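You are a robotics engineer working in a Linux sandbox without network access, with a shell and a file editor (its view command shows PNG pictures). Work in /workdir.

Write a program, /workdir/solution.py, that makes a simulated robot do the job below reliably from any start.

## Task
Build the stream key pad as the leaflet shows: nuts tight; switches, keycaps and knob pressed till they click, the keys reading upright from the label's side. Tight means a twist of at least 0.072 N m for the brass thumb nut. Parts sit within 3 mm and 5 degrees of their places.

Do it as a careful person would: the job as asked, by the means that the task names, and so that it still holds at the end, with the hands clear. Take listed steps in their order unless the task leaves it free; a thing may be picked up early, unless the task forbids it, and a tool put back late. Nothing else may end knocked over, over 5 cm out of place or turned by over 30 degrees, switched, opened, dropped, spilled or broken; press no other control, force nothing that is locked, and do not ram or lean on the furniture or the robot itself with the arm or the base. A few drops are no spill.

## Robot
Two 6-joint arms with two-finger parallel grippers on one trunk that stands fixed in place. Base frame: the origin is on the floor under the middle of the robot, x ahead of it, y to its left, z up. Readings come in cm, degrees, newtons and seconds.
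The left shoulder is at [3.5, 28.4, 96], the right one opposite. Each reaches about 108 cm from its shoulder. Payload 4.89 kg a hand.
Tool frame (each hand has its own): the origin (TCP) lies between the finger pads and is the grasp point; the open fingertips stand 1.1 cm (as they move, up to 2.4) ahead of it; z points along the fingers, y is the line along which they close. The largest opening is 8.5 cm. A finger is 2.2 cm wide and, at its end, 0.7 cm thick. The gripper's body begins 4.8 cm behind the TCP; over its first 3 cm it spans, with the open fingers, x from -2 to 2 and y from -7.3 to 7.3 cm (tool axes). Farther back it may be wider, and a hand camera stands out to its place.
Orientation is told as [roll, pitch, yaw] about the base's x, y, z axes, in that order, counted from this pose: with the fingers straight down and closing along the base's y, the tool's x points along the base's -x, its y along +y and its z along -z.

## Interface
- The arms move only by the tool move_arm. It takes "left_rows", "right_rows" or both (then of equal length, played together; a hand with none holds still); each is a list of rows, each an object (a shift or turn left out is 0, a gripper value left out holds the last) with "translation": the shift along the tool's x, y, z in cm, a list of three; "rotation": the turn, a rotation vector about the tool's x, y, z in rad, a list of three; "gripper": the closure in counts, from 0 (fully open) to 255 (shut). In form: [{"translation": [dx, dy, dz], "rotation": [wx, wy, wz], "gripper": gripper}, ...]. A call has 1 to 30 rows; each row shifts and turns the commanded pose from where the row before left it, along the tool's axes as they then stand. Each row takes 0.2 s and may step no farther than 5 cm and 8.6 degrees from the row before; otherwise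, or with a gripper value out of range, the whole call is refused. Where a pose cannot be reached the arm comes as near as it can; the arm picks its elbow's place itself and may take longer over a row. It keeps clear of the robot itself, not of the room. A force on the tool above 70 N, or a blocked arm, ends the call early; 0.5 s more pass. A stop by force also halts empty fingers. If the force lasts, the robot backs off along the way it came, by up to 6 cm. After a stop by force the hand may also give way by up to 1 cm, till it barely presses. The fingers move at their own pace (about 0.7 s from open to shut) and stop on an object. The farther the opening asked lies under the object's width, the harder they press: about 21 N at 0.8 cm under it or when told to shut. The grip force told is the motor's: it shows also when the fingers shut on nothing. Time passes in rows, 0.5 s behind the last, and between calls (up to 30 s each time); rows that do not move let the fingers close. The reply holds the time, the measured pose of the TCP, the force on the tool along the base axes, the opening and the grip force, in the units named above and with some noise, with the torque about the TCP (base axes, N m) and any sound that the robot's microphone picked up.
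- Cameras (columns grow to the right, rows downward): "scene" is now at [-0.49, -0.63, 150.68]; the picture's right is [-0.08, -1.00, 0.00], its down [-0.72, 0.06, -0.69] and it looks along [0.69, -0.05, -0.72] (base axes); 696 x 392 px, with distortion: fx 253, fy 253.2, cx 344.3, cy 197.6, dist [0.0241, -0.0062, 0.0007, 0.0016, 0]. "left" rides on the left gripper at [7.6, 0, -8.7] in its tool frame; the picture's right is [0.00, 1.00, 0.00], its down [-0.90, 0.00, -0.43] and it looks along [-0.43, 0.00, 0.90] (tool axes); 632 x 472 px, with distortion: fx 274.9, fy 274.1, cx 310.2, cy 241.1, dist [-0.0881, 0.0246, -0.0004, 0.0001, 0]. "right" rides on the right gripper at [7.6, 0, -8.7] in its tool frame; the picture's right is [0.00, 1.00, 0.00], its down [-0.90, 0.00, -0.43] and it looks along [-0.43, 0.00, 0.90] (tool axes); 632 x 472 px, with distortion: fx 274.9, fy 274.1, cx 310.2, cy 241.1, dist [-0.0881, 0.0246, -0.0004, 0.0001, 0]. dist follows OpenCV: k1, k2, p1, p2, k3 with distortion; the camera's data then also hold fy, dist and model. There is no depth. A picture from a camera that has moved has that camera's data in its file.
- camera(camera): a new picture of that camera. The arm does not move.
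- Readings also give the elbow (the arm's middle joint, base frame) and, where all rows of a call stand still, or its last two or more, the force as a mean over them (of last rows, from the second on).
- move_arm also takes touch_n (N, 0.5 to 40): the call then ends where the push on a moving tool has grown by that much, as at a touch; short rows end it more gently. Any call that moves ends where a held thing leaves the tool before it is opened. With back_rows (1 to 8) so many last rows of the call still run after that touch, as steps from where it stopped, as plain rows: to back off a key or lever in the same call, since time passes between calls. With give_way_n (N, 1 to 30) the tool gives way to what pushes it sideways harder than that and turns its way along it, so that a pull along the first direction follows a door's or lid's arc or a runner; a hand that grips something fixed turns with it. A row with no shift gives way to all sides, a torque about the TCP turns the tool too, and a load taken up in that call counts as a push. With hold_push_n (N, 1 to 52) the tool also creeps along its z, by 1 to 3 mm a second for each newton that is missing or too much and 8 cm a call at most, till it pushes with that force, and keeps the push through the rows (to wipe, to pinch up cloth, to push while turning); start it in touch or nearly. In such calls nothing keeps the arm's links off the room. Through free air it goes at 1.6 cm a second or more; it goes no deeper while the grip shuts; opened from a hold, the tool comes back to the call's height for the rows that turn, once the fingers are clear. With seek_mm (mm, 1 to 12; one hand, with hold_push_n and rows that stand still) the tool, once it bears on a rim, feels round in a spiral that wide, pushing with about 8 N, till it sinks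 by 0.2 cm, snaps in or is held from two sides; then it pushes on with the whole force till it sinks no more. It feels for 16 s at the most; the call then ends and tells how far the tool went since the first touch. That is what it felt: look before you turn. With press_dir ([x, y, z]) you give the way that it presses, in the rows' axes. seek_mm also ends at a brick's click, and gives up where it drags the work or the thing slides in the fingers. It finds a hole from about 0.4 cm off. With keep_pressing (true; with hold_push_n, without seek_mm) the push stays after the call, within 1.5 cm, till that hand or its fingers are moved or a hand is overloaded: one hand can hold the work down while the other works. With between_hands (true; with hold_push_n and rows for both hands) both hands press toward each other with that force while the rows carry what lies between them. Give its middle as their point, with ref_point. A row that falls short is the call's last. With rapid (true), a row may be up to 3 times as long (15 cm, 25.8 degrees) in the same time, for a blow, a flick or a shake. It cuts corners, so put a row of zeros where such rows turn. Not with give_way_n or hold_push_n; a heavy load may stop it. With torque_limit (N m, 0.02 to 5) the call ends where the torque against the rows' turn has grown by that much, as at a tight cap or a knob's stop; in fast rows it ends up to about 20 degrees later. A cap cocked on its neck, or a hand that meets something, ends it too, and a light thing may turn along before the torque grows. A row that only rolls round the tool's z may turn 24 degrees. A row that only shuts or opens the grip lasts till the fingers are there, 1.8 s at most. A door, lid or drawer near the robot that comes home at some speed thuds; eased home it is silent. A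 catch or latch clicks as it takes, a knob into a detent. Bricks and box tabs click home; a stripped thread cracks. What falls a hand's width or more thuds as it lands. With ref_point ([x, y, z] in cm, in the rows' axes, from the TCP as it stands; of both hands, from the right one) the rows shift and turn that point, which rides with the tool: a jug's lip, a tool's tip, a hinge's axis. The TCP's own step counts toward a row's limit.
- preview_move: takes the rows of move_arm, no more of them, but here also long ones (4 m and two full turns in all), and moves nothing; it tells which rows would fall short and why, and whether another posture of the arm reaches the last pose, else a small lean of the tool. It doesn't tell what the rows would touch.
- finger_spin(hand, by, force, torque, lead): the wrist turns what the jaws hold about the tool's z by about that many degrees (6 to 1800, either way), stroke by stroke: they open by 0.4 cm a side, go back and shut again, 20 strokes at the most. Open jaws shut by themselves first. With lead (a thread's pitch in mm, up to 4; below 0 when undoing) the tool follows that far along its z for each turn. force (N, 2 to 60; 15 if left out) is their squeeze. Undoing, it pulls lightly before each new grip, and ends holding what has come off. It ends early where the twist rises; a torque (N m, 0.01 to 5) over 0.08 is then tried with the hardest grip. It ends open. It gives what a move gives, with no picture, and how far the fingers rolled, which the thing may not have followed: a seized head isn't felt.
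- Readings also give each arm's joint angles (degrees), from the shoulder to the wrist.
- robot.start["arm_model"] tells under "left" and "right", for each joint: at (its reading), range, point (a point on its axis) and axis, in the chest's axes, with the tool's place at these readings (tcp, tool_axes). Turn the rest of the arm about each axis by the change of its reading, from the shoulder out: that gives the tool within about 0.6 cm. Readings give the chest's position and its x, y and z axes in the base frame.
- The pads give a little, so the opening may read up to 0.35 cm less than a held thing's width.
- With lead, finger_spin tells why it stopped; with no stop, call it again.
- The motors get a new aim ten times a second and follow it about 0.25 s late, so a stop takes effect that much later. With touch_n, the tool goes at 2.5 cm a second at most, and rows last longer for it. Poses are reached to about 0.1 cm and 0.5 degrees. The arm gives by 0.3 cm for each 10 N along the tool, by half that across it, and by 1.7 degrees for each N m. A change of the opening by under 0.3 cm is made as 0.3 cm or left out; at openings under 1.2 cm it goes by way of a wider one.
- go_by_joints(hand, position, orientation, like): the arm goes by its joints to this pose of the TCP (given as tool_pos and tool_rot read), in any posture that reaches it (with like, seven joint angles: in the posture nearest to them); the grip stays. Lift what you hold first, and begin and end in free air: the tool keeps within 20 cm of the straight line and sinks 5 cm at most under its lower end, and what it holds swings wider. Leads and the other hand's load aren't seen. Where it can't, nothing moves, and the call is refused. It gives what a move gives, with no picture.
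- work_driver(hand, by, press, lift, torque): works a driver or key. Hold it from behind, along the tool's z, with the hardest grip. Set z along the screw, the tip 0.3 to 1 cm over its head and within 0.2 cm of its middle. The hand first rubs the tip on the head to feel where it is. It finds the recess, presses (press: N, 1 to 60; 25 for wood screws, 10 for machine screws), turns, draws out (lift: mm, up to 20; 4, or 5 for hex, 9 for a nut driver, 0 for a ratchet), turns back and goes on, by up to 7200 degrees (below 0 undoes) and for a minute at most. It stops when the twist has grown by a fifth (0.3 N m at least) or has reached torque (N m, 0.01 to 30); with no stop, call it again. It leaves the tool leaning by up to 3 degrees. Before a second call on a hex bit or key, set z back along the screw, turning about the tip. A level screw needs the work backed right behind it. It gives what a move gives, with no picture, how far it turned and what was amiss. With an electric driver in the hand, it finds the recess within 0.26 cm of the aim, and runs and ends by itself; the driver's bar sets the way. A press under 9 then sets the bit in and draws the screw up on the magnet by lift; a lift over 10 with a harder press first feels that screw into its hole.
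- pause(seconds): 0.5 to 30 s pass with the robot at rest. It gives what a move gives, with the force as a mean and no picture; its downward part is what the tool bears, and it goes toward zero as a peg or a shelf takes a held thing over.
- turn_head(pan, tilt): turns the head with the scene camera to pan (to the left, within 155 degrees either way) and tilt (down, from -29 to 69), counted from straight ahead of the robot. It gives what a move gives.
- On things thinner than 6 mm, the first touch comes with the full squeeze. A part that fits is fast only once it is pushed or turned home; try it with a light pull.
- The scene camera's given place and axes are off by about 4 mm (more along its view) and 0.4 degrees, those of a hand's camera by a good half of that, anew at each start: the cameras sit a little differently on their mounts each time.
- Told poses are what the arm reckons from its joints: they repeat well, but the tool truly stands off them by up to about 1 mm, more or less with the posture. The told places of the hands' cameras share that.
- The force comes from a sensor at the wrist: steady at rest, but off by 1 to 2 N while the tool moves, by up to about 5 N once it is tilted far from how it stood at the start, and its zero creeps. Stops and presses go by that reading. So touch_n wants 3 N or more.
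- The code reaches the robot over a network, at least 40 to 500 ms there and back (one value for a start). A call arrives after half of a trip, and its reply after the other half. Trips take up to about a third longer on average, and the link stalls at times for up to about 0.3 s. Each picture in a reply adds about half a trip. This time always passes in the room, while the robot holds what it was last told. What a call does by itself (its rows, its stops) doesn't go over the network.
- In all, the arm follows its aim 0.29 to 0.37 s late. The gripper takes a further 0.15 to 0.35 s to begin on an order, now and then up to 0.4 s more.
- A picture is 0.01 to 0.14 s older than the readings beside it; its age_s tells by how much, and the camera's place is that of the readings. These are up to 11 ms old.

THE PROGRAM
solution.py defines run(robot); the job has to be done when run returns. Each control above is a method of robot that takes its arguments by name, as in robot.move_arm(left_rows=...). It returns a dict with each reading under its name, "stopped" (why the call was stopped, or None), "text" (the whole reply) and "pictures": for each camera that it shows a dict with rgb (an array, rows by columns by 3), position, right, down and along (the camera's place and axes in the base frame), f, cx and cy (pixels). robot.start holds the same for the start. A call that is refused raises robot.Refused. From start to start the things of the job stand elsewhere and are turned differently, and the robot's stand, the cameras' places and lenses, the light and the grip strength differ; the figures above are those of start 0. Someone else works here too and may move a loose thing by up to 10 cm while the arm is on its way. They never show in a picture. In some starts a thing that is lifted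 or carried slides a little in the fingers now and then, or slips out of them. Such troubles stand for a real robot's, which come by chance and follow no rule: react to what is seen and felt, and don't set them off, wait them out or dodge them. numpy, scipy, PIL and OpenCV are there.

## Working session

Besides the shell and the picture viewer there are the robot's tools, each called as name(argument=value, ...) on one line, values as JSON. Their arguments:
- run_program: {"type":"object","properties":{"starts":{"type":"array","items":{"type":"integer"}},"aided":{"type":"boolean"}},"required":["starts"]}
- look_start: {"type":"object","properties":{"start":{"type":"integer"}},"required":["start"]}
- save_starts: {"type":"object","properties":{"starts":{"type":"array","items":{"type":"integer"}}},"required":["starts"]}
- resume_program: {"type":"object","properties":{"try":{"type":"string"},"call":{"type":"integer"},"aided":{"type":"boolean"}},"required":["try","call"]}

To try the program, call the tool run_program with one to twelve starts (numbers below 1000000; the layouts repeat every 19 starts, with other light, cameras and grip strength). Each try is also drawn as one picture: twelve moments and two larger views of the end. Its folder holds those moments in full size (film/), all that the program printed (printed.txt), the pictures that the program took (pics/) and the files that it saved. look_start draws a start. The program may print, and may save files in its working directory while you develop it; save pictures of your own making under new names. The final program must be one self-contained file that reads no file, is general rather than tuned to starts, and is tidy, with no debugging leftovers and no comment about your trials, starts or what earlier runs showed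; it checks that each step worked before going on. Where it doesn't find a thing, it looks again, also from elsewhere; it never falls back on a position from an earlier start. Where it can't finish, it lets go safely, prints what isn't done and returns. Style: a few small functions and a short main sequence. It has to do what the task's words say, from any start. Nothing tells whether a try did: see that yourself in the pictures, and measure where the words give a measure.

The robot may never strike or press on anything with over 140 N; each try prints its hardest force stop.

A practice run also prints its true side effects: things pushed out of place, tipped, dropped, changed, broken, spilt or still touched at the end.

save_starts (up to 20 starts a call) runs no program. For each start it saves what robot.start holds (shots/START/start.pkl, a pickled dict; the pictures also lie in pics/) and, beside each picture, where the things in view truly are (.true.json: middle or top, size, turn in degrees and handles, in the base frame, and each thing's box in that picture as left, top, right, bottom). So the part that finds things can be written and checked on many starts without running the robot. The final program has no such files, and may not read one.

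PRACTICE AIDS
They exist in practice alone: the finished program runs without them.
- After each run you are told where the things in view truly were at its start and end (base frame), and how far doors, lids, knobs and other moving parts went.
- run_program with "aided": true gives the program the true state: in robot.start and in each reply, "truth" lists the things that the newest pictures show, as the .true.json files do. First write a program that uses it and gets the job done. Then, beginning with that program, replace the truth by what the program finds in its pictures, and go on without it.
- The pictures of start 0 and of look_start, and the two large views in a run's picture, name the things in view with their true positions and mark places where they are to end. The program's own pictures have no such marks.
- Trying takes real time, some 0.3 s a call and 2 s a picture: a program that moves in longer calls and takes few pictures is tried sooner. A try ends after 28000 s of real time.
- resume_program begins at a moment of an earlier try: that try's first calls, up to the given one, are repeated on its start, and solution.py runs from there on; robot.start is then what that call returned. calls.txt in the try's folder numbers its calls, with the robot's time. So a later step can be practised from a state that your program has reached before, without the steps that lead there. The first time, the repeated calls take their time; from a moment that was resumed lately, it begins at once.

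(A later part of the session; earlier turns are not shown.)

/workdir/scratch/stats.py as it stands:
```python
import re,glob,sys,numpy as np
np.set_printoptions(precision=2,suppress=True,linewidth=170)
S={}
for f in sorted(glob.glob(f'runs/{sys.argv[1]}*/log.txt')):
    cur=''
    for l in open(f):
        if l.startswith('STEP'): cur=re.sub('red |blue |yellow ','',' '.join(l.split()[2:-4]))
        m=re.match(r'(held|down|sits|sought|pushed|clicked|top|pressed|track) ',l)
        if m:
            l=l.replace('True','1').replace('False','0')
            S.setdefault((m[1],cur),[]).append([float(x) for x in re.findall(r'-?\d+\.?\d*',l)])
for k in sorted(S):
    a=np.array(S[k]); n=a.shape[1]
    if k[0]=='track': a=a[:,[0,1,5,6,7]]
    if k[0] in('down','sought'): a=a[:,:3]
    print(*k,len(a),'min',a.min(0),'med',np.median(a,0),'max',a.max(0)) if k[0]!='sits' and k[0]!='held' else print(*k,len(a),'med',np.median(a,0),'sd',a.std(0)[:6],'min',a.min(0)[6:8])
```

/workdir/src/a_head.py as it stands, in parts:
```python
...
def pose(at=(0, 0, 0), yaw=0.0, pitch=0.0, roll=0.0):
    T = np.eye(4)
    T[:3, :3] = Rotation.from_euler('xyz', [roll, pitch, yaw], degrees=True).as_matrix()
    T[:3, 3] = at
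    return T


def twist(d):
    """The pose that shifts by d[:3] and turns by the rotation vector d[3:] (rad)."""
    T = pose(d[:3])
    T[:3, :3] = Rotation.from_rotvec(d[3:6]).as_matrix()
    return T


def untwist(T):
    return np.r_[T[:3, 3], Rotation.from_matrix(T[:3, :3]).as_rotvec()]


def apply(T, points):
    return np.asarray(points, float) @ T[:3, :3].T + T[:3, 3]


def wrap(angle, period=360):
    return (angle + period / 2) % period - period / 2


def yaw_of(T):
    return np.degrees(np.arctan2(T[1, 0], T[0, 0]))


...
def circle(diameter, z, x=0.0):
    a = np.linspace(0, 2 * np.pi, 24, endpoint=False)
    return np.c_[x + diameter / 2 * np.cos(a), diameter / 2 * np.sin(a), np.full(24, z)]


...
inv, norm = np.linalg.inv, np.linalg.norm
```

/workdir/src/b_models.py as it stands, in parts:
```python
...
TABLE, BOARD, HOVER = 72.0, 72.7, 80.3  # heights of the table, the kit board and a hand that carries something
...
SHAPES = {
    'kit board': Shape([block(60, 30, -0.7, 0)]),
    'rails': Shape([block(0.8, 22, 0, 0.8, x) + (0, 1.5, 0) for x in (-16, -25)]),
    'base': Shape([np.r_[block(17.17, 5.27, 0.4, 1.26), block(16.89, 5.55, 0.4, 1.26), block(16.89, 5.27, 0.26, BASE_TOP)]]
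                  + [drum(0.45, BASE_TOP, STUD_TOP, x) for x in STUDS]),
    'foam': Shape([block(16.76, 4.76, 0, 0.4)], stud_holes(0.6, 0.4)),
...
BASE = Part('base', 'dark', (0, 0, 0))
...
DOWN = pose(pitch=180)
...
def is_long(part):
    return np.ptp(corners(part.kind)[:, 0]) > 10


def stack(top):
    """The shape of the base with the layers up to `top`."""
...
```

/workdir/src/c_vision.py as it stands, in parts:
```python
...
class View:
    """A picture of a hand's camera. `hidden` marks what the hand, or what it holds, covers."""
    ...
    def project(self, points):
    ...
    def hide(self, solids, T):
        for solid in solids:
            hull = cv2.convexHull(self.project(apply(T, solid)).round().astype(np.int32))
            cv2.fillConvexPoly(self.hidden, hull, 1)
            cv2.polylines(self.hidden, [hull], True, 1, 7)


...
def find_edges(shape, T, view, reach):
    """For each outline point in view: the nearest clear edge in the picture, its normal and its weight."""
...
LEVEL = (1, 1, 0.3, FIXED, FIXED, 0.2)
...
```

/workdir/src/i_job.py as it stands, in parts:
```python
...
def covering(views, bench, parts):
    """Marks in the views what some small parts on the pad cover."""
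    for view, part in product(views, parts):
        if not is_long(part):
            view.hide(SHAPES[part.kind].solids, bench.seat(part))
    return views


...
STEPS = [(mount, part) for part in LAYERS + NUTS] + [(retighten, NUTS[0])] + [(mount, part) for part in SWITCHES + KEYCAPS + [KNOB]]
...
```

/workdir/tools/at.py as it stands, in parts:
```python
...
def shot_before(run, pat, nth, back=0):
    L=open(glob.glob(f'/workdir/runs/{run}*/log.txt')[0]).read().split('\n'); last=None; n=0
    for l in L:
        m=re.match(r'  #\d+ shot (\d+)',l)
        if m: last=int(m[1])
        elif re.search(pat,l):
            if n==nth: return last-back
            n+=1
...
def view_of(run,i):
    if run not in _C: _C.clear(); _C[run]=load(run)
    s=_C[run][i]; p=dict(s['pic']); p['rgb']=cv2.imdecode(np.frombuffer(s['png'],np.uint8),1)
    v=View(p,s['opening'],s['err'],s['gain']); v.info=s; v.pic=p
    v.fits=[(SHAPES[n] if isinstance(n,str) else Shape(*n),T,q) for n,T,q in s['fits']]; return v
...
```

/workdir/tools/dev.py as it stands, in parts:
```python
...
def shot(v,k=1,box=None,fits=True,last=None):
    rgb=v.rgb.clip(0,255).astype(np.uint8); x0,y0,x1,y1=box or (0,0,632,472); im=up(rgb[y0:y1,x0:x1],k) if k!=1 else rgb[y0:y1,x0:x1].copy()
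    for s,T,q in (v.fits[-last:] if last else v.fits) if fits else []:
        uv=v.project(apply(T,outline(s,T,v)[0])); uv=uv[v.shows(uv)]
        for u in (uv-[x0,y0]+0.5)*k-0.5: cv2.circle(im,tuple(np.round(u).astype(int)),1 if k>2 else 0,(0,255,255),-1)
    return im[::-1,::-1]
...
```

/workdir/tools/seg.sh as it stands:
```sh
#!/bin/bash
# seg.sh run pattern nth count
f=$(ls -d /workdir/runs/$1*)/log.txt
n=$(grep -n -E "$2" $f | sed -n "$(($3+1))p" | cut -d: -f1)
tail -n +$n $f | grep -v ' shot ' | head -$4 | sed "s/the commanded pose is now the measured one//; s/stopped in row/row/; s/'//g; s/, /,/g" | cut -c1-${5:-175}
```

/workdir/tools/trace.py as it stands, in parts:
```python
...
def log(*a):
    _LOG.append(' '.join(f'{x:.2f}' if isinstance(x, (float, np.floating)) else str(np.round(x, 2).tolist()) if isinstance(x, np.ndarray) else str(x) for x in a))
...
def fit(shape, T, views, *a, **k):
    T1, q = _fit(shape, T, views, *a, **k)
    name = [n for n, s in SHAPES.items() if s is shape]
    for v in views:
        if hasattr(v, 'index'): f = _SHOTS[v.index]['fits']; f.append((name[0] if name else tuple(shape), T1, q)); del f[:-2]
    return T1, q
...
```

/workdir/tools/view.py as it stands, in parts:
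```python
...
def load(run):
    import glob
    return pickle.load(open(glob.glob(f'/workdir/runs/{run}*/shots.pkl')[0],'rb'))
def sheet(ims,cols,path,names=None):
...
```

```bash
cd /workdir && tools/seg.sh 013_start63 'grasp nut' 0 20 260; echo; tools/seg.sh 013_start62 'grasp nut' 0 22 260; ls runs/013_start63 runs/013_start63/film
```

```text
grasp nut right [83.04,-12.45,72.75] y51.7 t0.0 cost 0.01 open 3.25 turn 20 [0.0,-0.0,2.65,-0.0,-0.0,-40.0]
  #159 276.9 r  [82.93,-12.55,80.21] [0.1,-0.1,11.6] F[0.7,-0.9,-0.4] Tz0.02 w3.24 0.0 
  #160 278.4 r  [82.89,-12.46,77.29] [0.1,-0.1,11.7] F[-0.3,-0.1,-0.5] Tz-0.02 w3.24 0.2 
  #161 280.8 r {touch_n: 4} [82.89,-12.47,75.33] [-0.4,0.0,11.7] F[0.4,-0.7,-0.1] Tz0.02 w3.24 0.2 
  #162 282.3 r  [82.89,-12.47,75.35] [-0.4,0.0,11.7] F[0.4,-0.4,0.1] Tz0.02 w1.89 31.7 
  #163 283.5 r  [82.89,-12.47,75.35] [-0.4,0.0,11.7] F[0.5,-0.5,0.0] Tz0.02 w1.89 31.7 
  #164 285.3 r  [82.91,-12.46,80.1] [-0.4,0.1,11.7] F[-0.3,-0.3,-1.0] Tz0.0 w1.89 31.7 
  #165 287.5 r  [64.33,1.95,80.32] [-0.2,-0.1,13.0] F[-0.9,-0.8,-0.6] Tz-0.01 w1.89 31.5 
  #167 289.7 r  [69.81,-6.44,80.27] [-0.4,0.1,13.0] F[-0.5,0.0,-0.8] Tz0.01 w1.89 31.7 
track [-0.1,-0.13,0.06,0.0,0.0,0.81] 0.72 z 72.77
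  #169 291.5 r  [67.13,-2.5,80.2] [-0.3,0.1,14.0] F[0.1,-0.4,-0.8] Tz-0.02 w1.89 31.7 
held [0.02,-0.0,-0.0,0.0,-0.91,0.0] 0.90 1.89
  #171 293.4 r  [67.06,-2.46,79.89] [0.2,0.0,14.0] F[0.3,0.2,-0.4] Tz0.01 w1.89 32.0 
  #172 296.0 r {touch_n: 3} [67.04,-2.44,78.36] [0.2,0.0,14.0] F[0.0,-0.2,-0.2] Tz-0.01 w1.89 31.8 row 9 (right hand): touch
down [0.02,0.04,-0.53,-0.2,0.0,-0.16]
  #173 316.4 r finger_spin{by: 1800,lead: 0.7,torque: 0.085} [66.96,-2.5,78.09] [0.3,0.0,53.2] F[-0.5,-0.3,-0.1] Tz-0.01 w0.0 29.1 fingers rolled: 140.0 / strokes: 2 / stopped: the grip shut on nothing
TROUBLE the nut is not between the fingers
  #174 317.9 r  [66.96,-2.5,78.08] [0.3,0.0,53.2] F[-0.3,-0.6,-0.3] Tz-0.01 w1.27 0.1 
  #175 319.5 r  [66.95,-2.48,80.58] [0.3,0.0,53.2] F[-0.4,-0.2,-1.1] Tz-0.03 w1.27 0.1 
  #176 322.3 r  [62.86,-10.18,95.87] [-0.2,-0.1,0.2] F[-0.2,0.1,-0.9] Tz-0.02 w8.52 0.0 

grasp nut right [82.5,-27.07,72.72] y100.9 t0.0 cost 0.00 open 3.25 turn 140 [0.0,0.0,2.65,-0.0,-0.0,-100.01]
  #223 337.1 r  [82.52,-26.94,80.18] [-0.2,-0.2,1.1] F[-0.4,-0.8,-0.2] Tz-0.03 w3.24 0.0 
  #224 338.4 r  [82.47,-26.94,77.24] [-0.2,-0.2,1.0] F[-0.7,-0.6,0.4] Tz-0.01 w3.24 0.1 
  #225 340.3 r {touch_n: 4} [82.51,-26.94,75.21] [0.3,-0.1,1.0] F[-0.1,-0.3,-0.1] Tz0.0 w3.24 0.1 
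  #226 341.7 r  [82.51,-26.95,75.21] [0.3,-0.1,1.0] F[-0.1,-0.7,-0.2] Tz0.0 w1.92 37.5 
  #227 342.6 r  [82.51,-26.95,75.21] [0.3,-0.1,1.0] F[-0.3,-0.4,-0.2] Tz-0.01 w1.92 37.6 
  #228 344.1 r  [82.46,-26.93,80.24] [0.3,-0.1,1.0] F[0.2,-0.7,-0.5] Tz0.0 w1.92 37.2 
  #229 346.8 r  [67.4,9.76,80.18] [0.1,0.0,20.6] F[-0.3,-0.7,-0.5] Tz-0.02 w1.92 37.7 
  #231 348.4 r  [64.07,0.33,80.12] [0.1,0.0,20.5] F[-0.4,-0.1,-0.2] Tz-0.01 w1.92 38.0 
track [0.02,-0.19,0.01,-0.0,0.0,0.18] 0.88 z 72.79
  #233 349.6 r  [65.68,4.84,80.2] [0.1,0.0,20.6] F[-0.2,-1.7,-0.5] Tz0.0 w1.92 37.6 
held [0.08,0.0,-0.0,-0.0,-0.81,0.0] 1.00 1.92
  #235 350.8 r  [65.59,4.75,79.74] [0.1,0.0,20.5] F[0.0,-0.2,-0.2] Tz-0.03 w1.92 38.1 
  #236 353.2 r {touch_n: 3} [65.58,4.76,78.06] [0.2,0.0,20.5] F[0.0,-1.6,-0.4] Tz0.0 w1.89 36.7 row 9 (right hand): touch
down [0.04,-0.03,-0.36,-0.2,-0.0,0.25]
  #237 416.2 r finger_spin{by: 1800,lead: 0.7,torque: 0.085} [65.55,4.88,77.82] [0.3,0.0,-119.5] F[-0.7,-0.7,-0.9] Tz-0.02 w2.83 0.0 fingers rolled: 1040.0 / strokes: 7
  #238 484.1 r finger_spin{by: 1800,lead: 0.7,torque: 0.085} [65.53,4.93,77.59] [-0.1,-0.5,17.2] F[-0.2,-0.7,-0.2] Tz-0.01 w2.83 0.0 fingers rolled: 748.0 / strokes: 7 / stopped: the twist at the wrist rose to the torque asked for
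  #239 501.5 r finger_spin{by: 90,lead: 0.7,torque: 0.11} [65.5,4.69,77.63] [0.2,-0.1,-60.9] F[0.2,-0.1,0.0] Tz-0.01 w2.83 0.0 fingers rolled: 90.0 / strokes: 3
TROUBLE the nut does not get tight
  #240 502.9 r  [65.5,4.69,77.63] [0.2,-0.1,-60.9] F[0.2,-0.1,0.0] Tz0.01 w4.13 0.0 
  #241 504.2 r  [65.46,4.69,80.09] [0.2,-0.1,-60.9] F[-0.4,-1.4,0.0] Tz-0.02 w4.13 0.1 
  #242 506.9 r  [62.94,-10.07,95.89] [-0.1,-0.4,0.0] F[-0.3,-0.3,0.0] Tz-0.03 w8.53 0.1 
runs/013_start63:
calls.txt
film
film.png
log.txt
pics
printed.txt
shots.pkl
solution.py
states.pkl

runs/013_start63/film:
00_0s.png
01_27s.png
02_65s.png
03_91s.png
04_123s.png
05_154s.png
06_220s.png
07_272s.png
08_354s.png
09_459s.png
10_636s.png
11_712s.png
```

```bash
cd /workdir && cat > scratch/t40.py <<'E'
exec(open('/workdir/tools/at.py').read().split("if sys.argv[0]")[0])
run='013_start63'
for back in (2,1,0):
    i=shot_before(run,'^held',3,back); v=view_of(run,i)
    print(i, v.tool[:3,3], yaw_of(v.tool@DOWN), untwist(v.info['err'])*[1,1,1,57,57,57])
    for t in v.pic['truth']:
        if 'base' in t['name'] or 'plate' in t['name'] or 'nut' in t['name']: print('  ',t['name'],t.get('centre'),t.get('yaw'),t.get('foot_top_z'))
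ims=[shot(view_of(run,shot_before(run,'^held',3,b)),1.5,(66,40,566,440),last=1) for b in (2,1,0)]
sheet(ims,2,'/workdir/scratch/a.png')
E
python3 scratch/t40.py
```

```text
60 [64.482  1.97  80.403] 13.134102879324201 [ 0.11  -0.207  0.04  -0.1    0.001 -0.087]
   stream pad base [73.5, 1.9, 74.2] 33.0 [72.7, 75.7]
   silver switch plate [73.5, 1.8, 74.9] 33.0 [74.6, 75.1]
   brass thumb nut [85.1, -22.9, 73.3] 133.0 [72.7, 73.9]
   brass thumb nut [64.3, 1.9, 78.2] -78.0 [77.6, 78.8]
61 [69.953 -6.42  80.359] 13.091584042237217 [ 0.11  -0.207  0.04  -0.1    0.001 -0.087]
   stream pad base [73.5, 1.9, 74.2] 33.0 [72.7, 75.7]
   silver switch plate [73.5, 1.8, 74.9] 33.0 [74.6, 75.1]
   brass thumb nut [85.1, -22.9, 73.3] 133.0 [72.7, 73.9]
   brass thumb nut [69.8, -6.5, 78.2] -78.0 [77.6, 78.8]
62 [67.277 -2.496 80.315] 14.0393279461536 [ 0.11  -0.207  0.04  -0.1    0.001 -0.087]
   stream pad base [73.5, 1.9, 74.2] 33.0 [72.7, 75.7]
   silver switch plate [73.5, 1.8, 74.9] 33.0 [74.6, 75.1]
   brass thumb nut [85.1, -22.9, 73.3] 133.0 [72.7, 73.9]
   brass thumb nut [67.1, -2.5, 78.2] -77.0 [77.6, 78.8]
```

View /workdir/scratch/a.png

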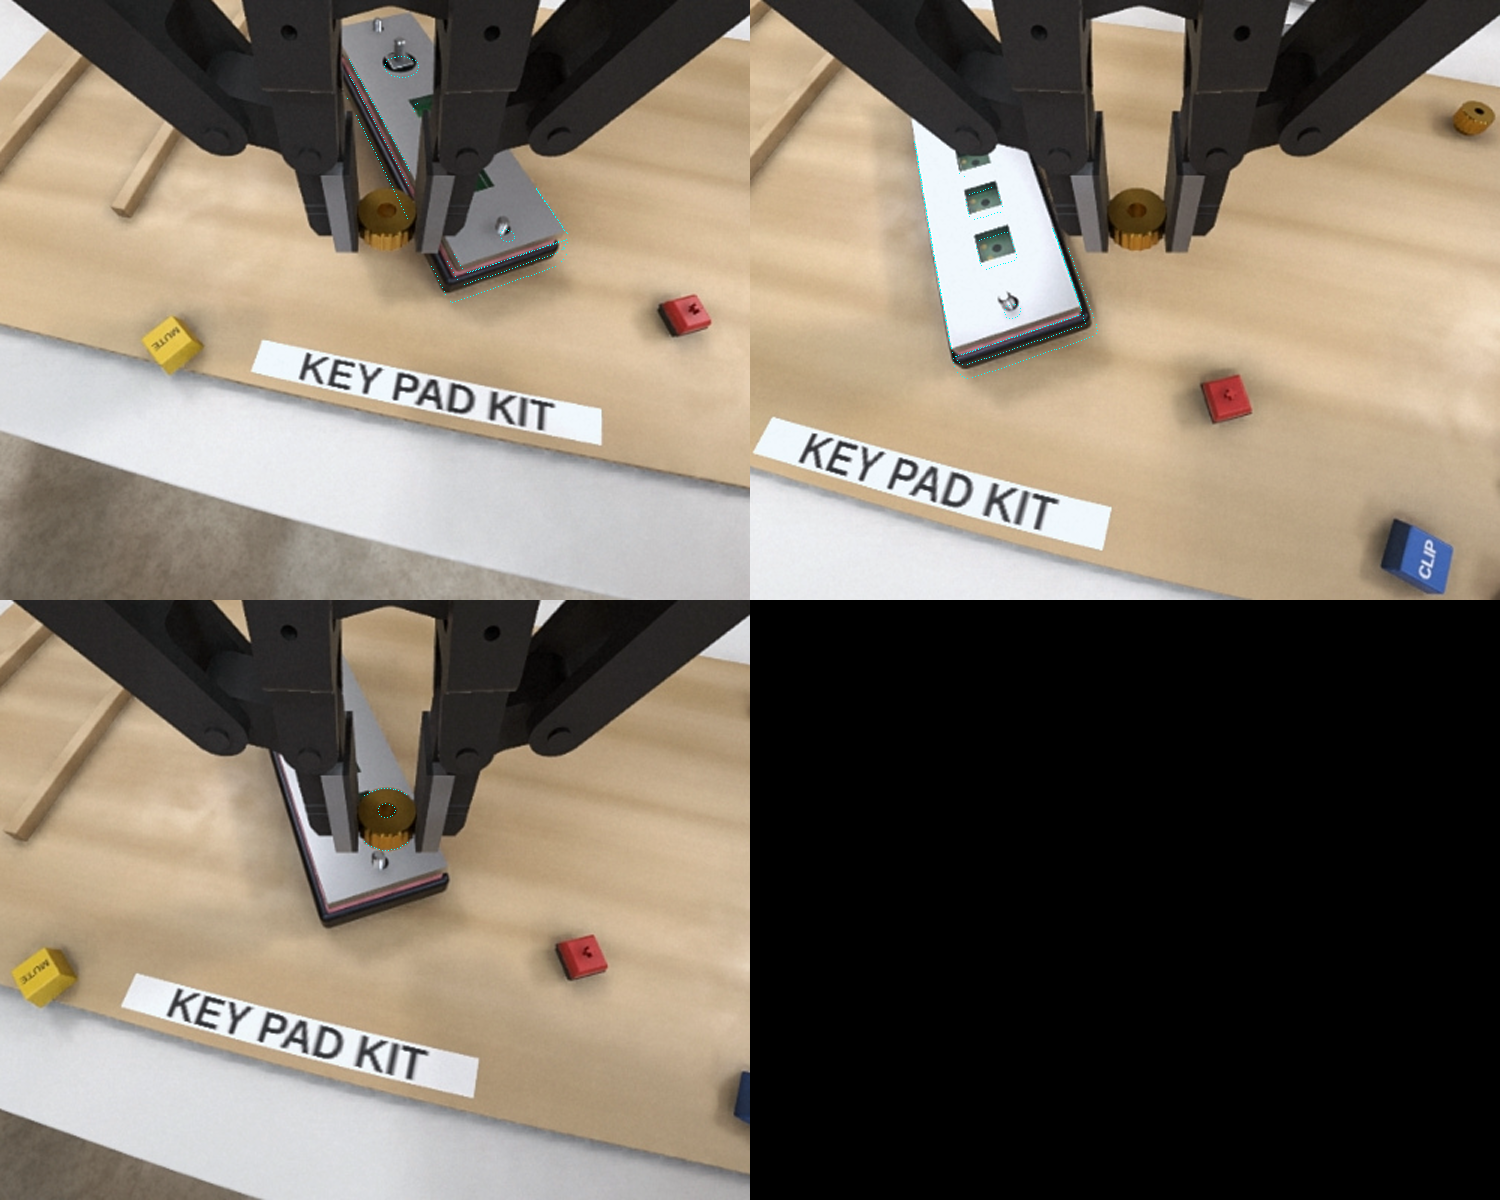

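```bash
cd /workdir && cat scratch/t31.py; cat tools/view.py; python3 scratch/stats.py 013 | head -70
```

```text
exec(open('/workdir/tools/at.py').read())
def events(run,pat):
    L=open(f'/workdir/runs/{run}/log.txt').read().split('\n'); last=None; out=[]; cur=None; mounted=[]
    for l in L:
        m=re.match(r'  #\d+ shot (\d+)',l)
        if m: last=int(m[1])
        elif l.startswith('grasp'): cur=l
        elif re.search(pat,l): out.append((last,l,cur))
    return out
def pad_shape(top,mode):
    base=SHAPES['base']
    if top==BASE: return base
    s=SHAPES[top.kind]; z=top.seat[2]+s.solids[0][:,2].max(); up=(0,0,top.seat[2])
    rims=[rectangle(16.78,4.78,z)]+[r+up for r in s.rims]
    if mode=='B': return Shape([base.solids[0],block(16.78,4.78,BASE_TOP,z)]+[q+up for q in s.solids[1:]],rims)
    if mode=='T': return Shape([rectangle(16.78,4.78,z)]+[q+up for q in s.solids[1:]],rims[1:])
TOP={p.kind:p for p in [BASE]+LAYERS}
if __name__=='__main__':
  R={}
  for run in sorted(os.listdir('runs')):
    if not run.startswith('011'): continue
    for i,l,cur in events(run,'^track'):
        vs=[view_of(run,j) for j in (i-1,i)]; name,T,q=vs[1].info['fits'][-1]
        top=TOP[name]; pad=T@inv(pose(top.seat))
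        tr=[t for v in vs for t in v.pic['truth'] if t['name']=='stream pad base']
        if not tr or q<0.5: continue
        tr=tr[0]
        if vs[0].info['opening']<3:
            for v in vs: v.hide([block(1.9,1.9,0.5,2.6)],v.tool)
        elif vs[0].info['opening']<5:
            for v in vs: v.hide([block(16.8,4.8,1.5,2.3)],v.tool)
        row=[]
        P0=pad.copy(); P0[2,3]=BOARD
        for mode in ('A','B','T','Bp','Tp'):
            if mode=='A': P,s=pad,q
            else: P,s=fit(pad_shape(top,mode[0]),P0,vs,PLANAR if 'p' in mode else LEVEL)
            e=np.r_[P[:2,3]-tr['centre'][:2],P[2,3]-BOARD,wrap(yaw_of(P)-tr['yaw'],180),s]
            R.setdefault((mode,name),[]).append(e); R.setdefault((mode,run[-2:]+vs[0].info['side'][0]),[]).append(e)
  for k in sorted(R,key=lambda k:k[::-1]):
      a=np.array(R[k]); print(k,len(a),'mean',a.mean(0).round(2),'sd',a.std(0).round(2),'min share',a[:,4].min().round(2))
import pickle,sys,cv2,numpy as np
def load(run):
    import glob
    return pickle.load(open(glob.glob(f'/workdir/runs/{run}*/shots.pkl')[0],'rb'))
def sheet(ims,cols,path,names=None):
    h=max(i.shape[0] for i in ims); w=max(i.shape[1] for i in ims)
    rows=(len(ims)+cols-1)//cols
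    W=np.zeros((rows*h,cols*w,3),np.uint8)
    for k,i in enumerate(ims):
        i=np.ascontiguousarray(i)
        if i.ndim==2: i=np.dstack([i]*3)
        i=i.copy()
        if names: cv2.putText(i,str(names[k]),(3,14),0,0.5,(255,0,255),1,cv2.LINE_AA)
        W[(k//cols)*h:(k//cols)*h+i.shape[0],(k%cols)*w:(k%cols)*w+i.shape[1]]=i
    cv2.imwrite(path,W[...,::-1])
def up(i,k): return cv2.resize(np.ascontiguousarray(i),None,fx=k,fy=k,interpolation=cv2.INTER_CUBIC)
clicked keycap 24 min [ 0.   -0.17] med [1.   0.04] max [1.   0.41]
clicked knob 8 min [ 1.   -0.53] med [ 1.  -0.1] max [ 1.   -0.08]
clicked switch 23 min [ 0.  -0.2] med [ 1.   -0.03] max [1.   0.05]
down circuit board 11 min [-0.44 -0.06 -1.17] med [-0.01  0.   -0.27] max [ 0.07  0.03 -0.17]
down foam 17 min [-0.06 -0.08 -2.  ] med [-0.01  0.02 -1.77] max [ 0.06  0.06 -0.18]
down keycap 24 min [-0.09 -0.06 -0.7 ] med [-0.01  0.   -0.17] max [ 0.1   0.07 -0.05]
down knob 8 min [-0.07 -0.03 -0.63] med [-0.01  0.03 -0.52] max [ 0.02  0.05 -0.04]
down nut 23 min [-0.1  -0.05 -0.55] med [-0.01  0.   -0.4 ] max [ 0.07  0.04 -0.17]
down plate 11 min [-0.07 -0.08 -0.56] med [-0.03  0.    0.04] max [0.01 0.03 0.08]
down switch 24 min [-0.08 -0.04 -0.51] med [-0.01  0.   -0.28] max [ 0.03  0.03 -0.08]
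held circuit board 11 med [0.01 0.   0.   0.14 0.14 0.   0.95 4.8 ] sd [0.04 0.02 0.02 0.42 0.12 0.15] min [0.91 4.79]
held foam 17 med [-0.03 -0.01  0.21  0.07 -0.16  0.14  0.92  3.63] sd [0.06 0.02 0.07 0.8  0.49 0.36] min [0.82 3.52]
held keycap 24 med [ 0.03  0.    0.    0.   -0.06  0.    0.77  1.73] sd [0.06 0.   0.   0.   0.19 0.  ] min [0.48 1.59]
held knob 8 med [ 0.03  0.    0.    0.   -0.28  0.    0.88  2.16] sd [0.03 0.   0.   0.   0.84 0.  ] min [0.68 2.12]
held nut 23 med [ 0.02  0.    0.    0.   -0.71  0.    0.94  1.85] sd [0.05 0.   0.   0.   0.27 0.  ] min [0.49 1.78]
held plate 11 med [ 0.    0.   -0.02  0.16  0.02 -0.01  0.98  4.8 ] sd [0.04 0.01 0.03 0.19 0.08 0.11] min [0.93 4.79]
held switch 24 med [0.03 0.   0.   0.   0.27 0.   0.46 1.47] sd [0.08 0.   0.   0.   0.41 0.  ] min [0.27 1.28]
pressed keycap 24 min [-0.06] med [0.02] max [0.09]
pressed knob 14 min [-0.13] med [-0.06] max [0.]
pressed switch 24 min [-0.1] med [-0.04] max [0.03]
pushed keycap 24 min [-0.03] med [0.16] max [0.57]
pushed knob 8 min [-0.] med [0.08] max [0.58]
pushed switch 24 min [-0.05] med [0.11] max [0.5]
sits circuit board 11 med [-0.01 -0.01  0.13 -0.15 -0.05  0.02  0.87  0.87] sd [0.06 0.02 0.04 1.27 0.2  0.05] min [0.73 0.73]
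sits foam 14 med [ 0.02  0.01  0.18  0.12  0.14 -0.02  0.92  0.92] sd [0.07 0.12 0.23 2.6  0.16 1.33] min [0.39 0.39]
sits keycap 29 med [ 0.02  0.    0.01  0.    0.   -0.11  0.97  0.69  0.92  0.14  0.62  0.16] sd [0.07 0.01 0.03 0.   0.   0.6 ] min [0.51 0.32]
sits knob 15 med [ 0.02  0.   -0.06  0.    0.    0.01  0.91  0.94] sd [0.04 0.03 0.17 0.   0.   0.32] min [0.22 0.58]
sits nut 43 med [-0.01 -0.01 -0.1   0.    0.    0.02  0.88  0.54] sd [0.07 0.17 0.21 0.   0.   0.52] min [0.2 0. ]
sits plate 11 med [ 0.04  0.01 -0.05 -0.11 -0.06  0.06  0.91  0.91] sd [0.05 0.04 0.04 0.25 0.11 0.47] min [0.73 0.73]
sits switch 24 med [ 0.   -0.01 -0.05  0.    0.    0.05  0.78  0.81] sd [0.06 0.04 0.07 0.   0.   0.47] min [0.42 0.67]
sought circuit board 1 min [-0.11  0.02 -0.13] med [-0.11  0.02 -0.13] max [-0.11  0.02 -0.13]
sought foam 9 min [-0.33 -0.31 -1.16] med [ 0.04  0.03 -0.49] max [ 0.97  0.75 -0.3 ]
sought keycap 2 min [ 0.05 -0.32 -0.49] med [ 0.1  -0.15 -0.45] max [ 0.14  0.03 -0.41]
sought knob 3 min [-0.17  0.02 -0.07] med [-0.08  0.02  0.  ] max [0.04 0.05 0.03]
sought plate 1 min [-0.15  0.15  0.14] med [-0.15  0.15  0.14] max [-0.15  0.15  0.14]
sought switch 5 min [-0.4  -0.45 -0.19] med [-0.25 -0.03 -0.06] max [ 0.39  0.37 -0.  ]
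top keycap 24 min [0.] med [0.07] max [0.23]
top knob 14 min [-0.11] med [-0.04] max [0.03]
top switch 24 min [-0.03] med [0.02] max [0.13]
track circuit board 11 min [-0.08 -0.02 -0.25  0.76 72.53] med [-0.01  0.01  0.    0.89 72.64] max [ 0.08  0.05  0.1   0.96 72.67]
track foam 18 min [-0.22 -0.26 -4.26  0.07 72.48] med [ 0.01  0.    0.    0.88 72.62] max [ 0.06  0.35  2.36  0.96 72.69]
track keycap 53 min [-0.12 -0.27 -1.27  0.47 72.56] med [ 0.01  0.    0.    0.76 72.76] max [ 0.14  0.29  1.24  0.93 72.89]
track knob 23 min [-0.16 -0.17 -1.22  0.63 72.56] med [ 0.    0.   -0.01  0.82 72.77] max [ 0.2   0.23  1.25  0.94 72.86]
track nut 66 min [-0.23 -0.26 -1.11  0.37 72.52] med [ 0.01 -0.01  0.    0.78 72.78] max [ 0.26  0.28  2.07  0.97 73.19]
track plate 11 min [-0.11 -0.03 -0.14  0.75 72.53] med [-0.02 -0.01  0.02  0.82 72.7 ] max [ 0.08  0.17  0.12  0.93 72.78]
track switch 48 min [-0.19 -0.3  -0.93  0.58 72.66] med [ 0.01  0.   -0.02  0.79 72.77] max [ 0.19  0.3   0.38  0.93 72.9 ]
```

```bash
cd /workdir && cat > scratch/mkset.py <<'E'
# collects the tracking events of some runs
exec(open('/workdir/tools/at.py').read().split("if sys.argv[0]")[0])
out=[]
for run in sorted(os.listdir('runs')):
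    if not run.startswith(sys.argv[1]): continue
    L=open(f'runs/{run}/log.txt').read().split('\n'); S=load(run); last=None; step=None
    for n,l in enumerate(L):
        m=re.match(r'  #\d+ shot (\d+)',l)
        if m: last=int(m[1]); continue
        if l.startswith('STEP'): step=int(l.split()[1]); continue
        if l.startswith(('track','sits')):
            nxt=next(x for x in L[n+1:] if not x.startswith('  #'))
            if l.startswith('sits'):
                if step>2: continue
                kind_='sits'
            else: kind_='sits' if nxt.startswith('sits') else 'held' if nxt.startswith('held') else 'lost'
            shots=[S[last-1],S[last]]
            name,T,q=shots[1]['fits'][-1]
            d=np.array(json.loads(l[l.index('['):l.index(']')+1]))/[1,1,1,57.3,57.3,57.3]
            if l.startswith('sits'):
                prior=T@inv(twist(d))@inv(pose(STEPS[step][1].seat))   # may be turned by 180
            else: prior=T@inv(twist(d))
            e=dict(run=run,step=step,kind=kind_,shots=shots,prior=prior,result=T,q=q,line=l,next=nxt,index=last)
            if kind_=='held':
                e['top']=S[last+1]; e['heldfit']=S[last+1]['fits'][-1]
            out.append(e)
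pickle.dump(out,open(f'scratch/set{sys.argv[1]}.pkl','wb')); print(len(out))
E
python3 scratch/mkset.py 013; ls -la scratch/set013.pkl
cat > scratch/tset.py <<'E'
exec(open('/workdir/tools/at.py').read().split("if sys.argv[0]")[0])
def mkview(s):
    p=dict(s['pic']); p['rgb']=cv2.imdecode(np.frombuffer(s['png'],np.uint8),1)
    v=View(p,s['opening'],s['err'],s['gain']); v.info=s; v.pic=p; v.fits=[]; return v
class B:
    def seat(s,part,turn=0): return s.pad@pose(part.seat,turn)
def setup(e,third=False):
    part=STEPS[e['step']][1]; mounted=[]
    for f,p in STEPS[:e['step']]:
        if p not in mounted and p!=part: mounted.append(p)
    vs=[mkview(s) for s in e['shots']]
    if e['kind']=='held':
        top=mkview(e['top']); name,T,q=e['heldfit']; grip=inv(top.tool)@T
        if third: vs.append(top)
        for v in vs: v.hide(SHAPES[part.kind].solids,v.tool@grip)
    tr=[t for v in vs for t in v.pic['truth'] or [] if t['name']=='stream pad base']
    b=B(); b.pad=e['prior']; b.mounted=mounted
    return b,part,vs,(tr[0] if tr else None)
def err(P,tr): return np.r_[P[:2,3]-tr['centre'][:2],P[2,3]-BOARD,wrap(yaw_of(P)-tr['yaw'],180)]
def load_set(n='013'): return pickle.load(open(f'/workdir/scratch/set{n}.pkl','rb'))
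E
cat > scratch/t41.py <<'E'
exec(open('/workdir/scratch/tset.py').read())
E=load_set(); R={}
for e in E:
    if not e['line'].startswith('track'): continue
    tr=[t for s in e['shots'] for t in s['pic']['truth'] or [] if t['name']=='stream pad base']
    if not tr: continue
    R.setdefault((e['run'][-2:],e['shots'][0]['side'][0]),[]).append((e,err(e['result'],tr[0])))
for k,v in R.items():
    a=np.array([x[1] for x in v]); med=np.median(a,0)
    print(k,len(v),'med',med.round(2),'sd',a.std(0).round(2),'worst',[(x[0]['step'],x[0]['kind'],round(float(x[0]['q']),2),(x[1]-med).round(2).tolist()) for x in v if norm((x[1]-med)[:2])>0.17][:4])
E
python3 scratch/t41.py
```

```text
266
-rw-r--r-- 1 agent agent 79859130 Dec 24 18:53 scratch/set013.pkl
('57', 'l') 5 med [-0.02  0.12 -0.03 -0.12] sd [0.05 0.03 0.03 0.16] worst []
('57', 'r') 17 med [-0.02 -0.07  0.07  0.21] sd [0.05 0.03 0.02 0.26] worst []
('58', 'l') 10 med [ 0.04  0.1  -0.13  0.53] sd [0.04 0.06 0.03 0.29] worst []
('58', 'r') 16 med [-0.2   0.02  0.06 -0.64] sd [0.06 0.06 0.03 0.2 ] worst []
('59', 'l') 17 med [0.03 0.14 0.01 0.35] sd [0.06 0.32 0.04 0.32] worst [(0, 'held', 0.63, [0.0, -0.96, -0.06, -0.31]), (0, 'held', 0.63, [0.02, -0.98, -0.08, -0.33])]
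('59', 'r') 9 med [ 0.17 -0.01  0.12  0.2 ] sd [0.07 0.05 0.02 0.44] worst []
('60', 'l') 7 med [-0.21  0.18  0.37  0.3 ] sd [0.13 0.06 0.2  0.26] worst [(0, 'held', 0.87, [0.3, -0.16, -0.46, 0.66]), (2, 'held', 0.82, [0.25, -0.09, -0.41, -0.26])]
('60', 'r') 7 med [-0.13  0.08  0.01  0.13] sd [0.39 0.06 0.07 0.31] worst [(0, 'lost', 0.07, [1.09, -0.11, -0.06, -0.88])]
('61', 'l') 3 med [ 0.07  0.1  -0.05 -0.  ] sd [0.01 0.02 0.04 0.04] worst []
('61', 'r') 19 med [ 0.18 -0.08 -0.02 -0.59] sd [0.04 0.03 0.02 0.13] worst []
('62', 'l') 8 med [ 0.06 -0.   -0.01 -0.09] sd [0.04 0.03 0.04 0.25] worst []
('62', 'r') 17 med [ 0.01 -0.19  0.12 -0.05] sd [0.04 0.02 0.02 0.16] worst []
('63', 'l') 3 med [-0.03 -0.03 -0.08 -0.02] sd [0.04 0.03 0.04 0.02] worst []
('63', 'r') 7 med [-0.13 -0.24  0.08  0.64] sd [0.03 0.03 0.01 0.17] worst []
('65', 'l') 8 med [-0.07  0.03  0.47 -0.32] sd [0.04 0.08 0.32 0.08] worst []
('65', 'r') 4 med [ 0.   -0.08  0.09  0.3 ] sd [0.05 0.02 0.02 0.4 ] worst []
('67', 'l') 13 med [ 0.12 -0.11 -0.01  0.72] sd [0.08 0.06 0.04 0.17] worst [(4, 'sits', 0.8, [-0.22, -0.1, 0.04, -0.04])]
('67', 'r') 9 med [0.04 0.08 0.05 0.38] sd [0.04 0.05 0.01 0.19] worst []
('70', 'l') 6 med [ 0.   -0.03 -0.05  0.15] sd [0.02 0.04 0.05 0.12] worst []
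('70', 'r') 21 med [0.25 0.07 0.17 0.32] sd [0.07 0.06 0.02 0.07] worst [(3, 'held', 0.77, [-0.13, -0.23, 0.02, -0.18])]
('72', 'l') 6 med [ 0.02 -0.05 -0.08 -0.1 ] sd [0.04 0.03 0.03 0.51] worst []
('72', 'r') 18 med [ 0.02  0.08  0.09 -0.16] sd [0.05 0.07 0.03 0.48] worst []
```

```bash
cd /workdir && cat > scratch/t42.py <<'E'
exec(open('/workdir/scratch/tset.py').read())
E=load_set(); half=int(sys.argv[1]); out=[]
for n,e in enumerate(E):
    if n%2!=half or not e['line'].startswith('track'): continue
    b,part,vs,tr=setup(e)
    if tr is None: continue
    parts=b.mounted+([part] if e['kind']=='sits' else [])
    top=[p for p in [BASE]+parts if is_long(p)][-1]; covering(vs,b,parts)
    P=b.pad.copy(); P[2,3]=BOARD; t=time.time()
    fits=[((x,y),)+fit(stack(top),P@pose((x,y,0)),vs,LEVEL) for x in (0,-0.4,0.4,-0.8,0.8) for y in (0,-0.4,0.4)]
    out.append(dict(n=n,key=(e['run'][-2:],e['shots'][0]['side'][0]),step=e['step'],kind=e['kind'],fits=[(s,err(T,tr),q) for s,T,q in fits],old=(err(e['result'],tr),e['q']),t=time.time()-t))
pickle.dump(out,open(f'scratch/o42_{half}.pkl','wb'))
E
export OMP_NUM_THREADS=1; time (python3 scratch/t42.py 0 & python3 scratch/t42.py 1; wait)
cat > scratch/t43.py <<'E'
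import pickle,numpy as np
np.set_printoptions(precision=2,suppress=True,linewidth=170)
O=sorted(pickle.load(open('scratch/o42_0.pkl','rb'))+pickle.load(open('scratch/o42_1.pkl','rb')),key=lambda o:o['n'])
print('time',np.mean([o['t'] for o in O]))
R={}
for o in O: o['best']=max(o['fits'],key=lambda f:f[2]); R.setdefault(o['key'],[]).append(o)
for k,v in R.items():
    a=np.array([o['best'][1] for o in v]); med=np.median(a,0)
    marg=[o['best'][2]-max([f[2] for f in o['fits'] if np.linalg.norm((f[1]-o['best'][1])[:3])>0.15]+[0]) for o in v]
    print(k,len(v),'med',med,'sd',a.std(0),'minq',round(min(o['best'][2] for o in v),2),'margin',np.sort(marg)[:3],[(o['n'],o['step'],o['kind'],round(float(o['best'][2]),2),(o['best'][1]-med).round(2).tolist()) for o in v if np.linalg.norm((o['best'][1]-med)[:3])>0.17][:4])
E
python3 scratch/t43.py
```

```text
time 0.7297460545664248
('57', 'l') 5 med [ 0.03  0.12 -0.03 -0.13] sd [0.05 0.02 0.03 0.16] minq 0.83 margin [0.07 0.11 0.12] []
('57', 'r') 17 med [-0.   -0.07  0.07  0.21] sd [0.05 0.03 0.02 0.26] minq 0.59 margin [0.   0.01 0.01] []
('58', 'l') 10 med [ 0.02  0.1  -0.13  0.53] sd [0.05 0.09 0.03 0.3 ] minq 0.68 margin [0.   0.02 0.02] [(45, 9, 'sits', 0.68, [-0.12, 0.24, 0.02, 0.04])]
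('58', 'r') 16 med [-0.2   0.03  0.06 -0.61] sd [0.07 0.07 0.03 0.2 ] minq 0.67 margin [0.02 0.04 0.04] [(39, 7, 'held', 0.8, [0.07, -0.22, -0.04, 0.22])]
('59', 'l') 17 med [0.02 0.14 0.01 0.34] sd [0.06 0.08 0.04 0.32] minq 0.68 margin [0.01 0.02 0.03] [(77, 9, 'sits', 0.73, [0.03, 0.19, -0.0, 0.07])]
('59', 'r') 9 med [ 0.17 -0.01  0.11  0.44] sd [0.06 0.05 0.03 0.43] minq 0.79 margin [0.07 0.08 0.1 ] []
('60', 'l') 7 med [ 0.11  0.04 -0.08  0.25] sd [0.03 0.02 0.02 0.27] minq 0.7 margin [0.08 0.12 0.12] []
('60', 'r') 7 med [-0.13  0.08  0.01  0.14] sd [0.21 0.11 0.06 0.08] minq 0.33 margin [0.01 0.01 0.08] [(86, 0, 'lost', 0.33, [0.57, -0.29, -0.01, -0.21])]
('61', 'l') 3 med [ 0.07  0.1  -0.05 -0.01] sd [0.01 0.02 0.04 0.04] minq 0.93 margin [0.16 0.19 0.19] []
('61', 'r') 19 med [ 0.19 -0.08 -0.02 -0.58] sd [0.06 0.05 0.02 0.13] minq 0.53 margin [0.02 0.02 0.03] [(121, 10, 'held', 0.58, [-0.21, -0.21, -0.01, -0.03])]
('62', 'l') 8 med [ 0.07 -0.02 -0.01 -0.09] sd [0.07 0.03 0.04 0.24] minq 0.75 margin [0.01 0.07 0.07] []
('62', 'r') 17 med [ 0.02 -0.18  0.12 -0.04] sd [0.08 0.03 0.02 0.16] minq 0.7 margin [0.   0.04 0.05] [(146, 9, 'held', 0.74, [-0.27, 0.08, 0.04, 0.01])]
('63', 'l') 3 med [-0.01 -0.01 -0.08 -0.02] sd [0.02 0.01 0.04 0.01] minq 0.87 margin [0.05 0.05 0.18] []
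('63', 'r') 7 med [ 0.2  -0.01  0.08  0.64] sd [0.03 0.03 0.01 0.19] minq 0.76 margin [0.02 0.03 0.04] []
('65', 'l') 8 med [-0.06  0.16 -0.14 -0.48] sd [0.01 0.01 0.03 0.15] minq 0.78 margin [0.01 0.04 0.05] []
('65', 'r') 4 med [ 0.01 -0.08  0.09  0.3 ] sd [0.05 0.02 0.02 0.4 ] minq 0.59 margin [0.01 0.02 0.15] []
('67', 'l') 13 med [ 0.12 -0.11 -0.    0.7 ] sd [0.08 0.06 0.05 0.18] minq 0.57 margin [0.02 0.04 0.06] [(184, 0, 'held', 0.88, [-0.01, 0.12, -0.13, -0.2]), (193, 4, 'sits', 0.8, [-0.22, -0.1, 0.04, -0.02])]
('67', 'r') 9 med [0.04 0.09 0.05 0.36] sd [0.05 0.05 0.01 0.19] minq 0.64 margin [0.06 0.11 0.12] []
('70', 'l') 6 med [ 0.   -0.02 -0.05  0.16] sd [0.02 0.04 0.05 0.11] minq 0.76 margin [0.14 0.15 0.2 ] []
('70', 'r') 21 med [0.25 0.08 0.17 0.32] sd [0.06 0.04 0.02 0.08] minq 0.71 margin [0.01 0.01 0.01] []
('72', 'l') 6 med [ 0.02 -0.05 -0.08 -0.11] sd [0.04 0.03 0.03 0.51] minq 0.83 margin [0.08 0.11 0.12] []
('72', 'r') 18 med [ 0.02  0.08  0.09 -0.16] sd [0.05 0.07 0.03 0.47] minq 0.69 margin [0.   0.05 0.05] [(247, 4, 'held', 0.91, [-0.08, 0.14, 0.04, -0.06])]
real	1m28.404s
user	2m51.627s
sys	0m0.356s
```

```bash
cd /workdir && cat >> scratch/tset.py <<'E'
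def inl(shape,T,v,k=2.5,half=110):
    p,found,n,w=find_edges(shape,T,v,1.5); uv=v.project(apply(T,p)); good=(np.abs(((uv-found)*n).sum(1))<0.7)*w
    c=np.clip(np.median(uv,0).astype(int),half,[632-half,472-half]); lo=c-half
    im=up(v.rgb.clip(0,255).astype(np.uint8)[lo[1]:lo[1]+2*half,lo[0]:lo[0]+2*half],k)
    for u,g in zip((uv-lo+0.5)*k-0.5,good): cv2.circle(im,tuple(np.round(u).astype(int)),1,(0,255,0) if g>0.5 else (255,0,0),-1)
    return im[::-1,::-1]
def prep(e,third=False):
    b,part,vs,tr=setup(e,third)
    parts=b.mounted+([part] if e['kind']=='sits' else [])
    top=[p for p in [BASE]+parts if is_long(p)][-1]; covering(vs,b,parts)
    P=b.pad.copy(); P[2,3]=BOARD
    return b,top,vs,tr,P
E
cat > scratch/t44.py <<'E'
exec(open('/workdir/scratch/tset.py').read())
E=load_set(); ims=[]; names=[]
for n in map(int,sys.argv[1:]):
    b,top,vs,tr,P=prep(E[n]); T,q=fit(stack(top),P,vs,LEVEL)
    ims+=[inl(stack(top),T,v,2.4,130) for v in vs]; names+=[f'{n} {q:.2f}']*2
sheet(ims,3 if len(ims)>4 else 2,'scratch/a.png',names)
E
python3 scratch/t44.py 39 121 146
```

```text
(no output)
```

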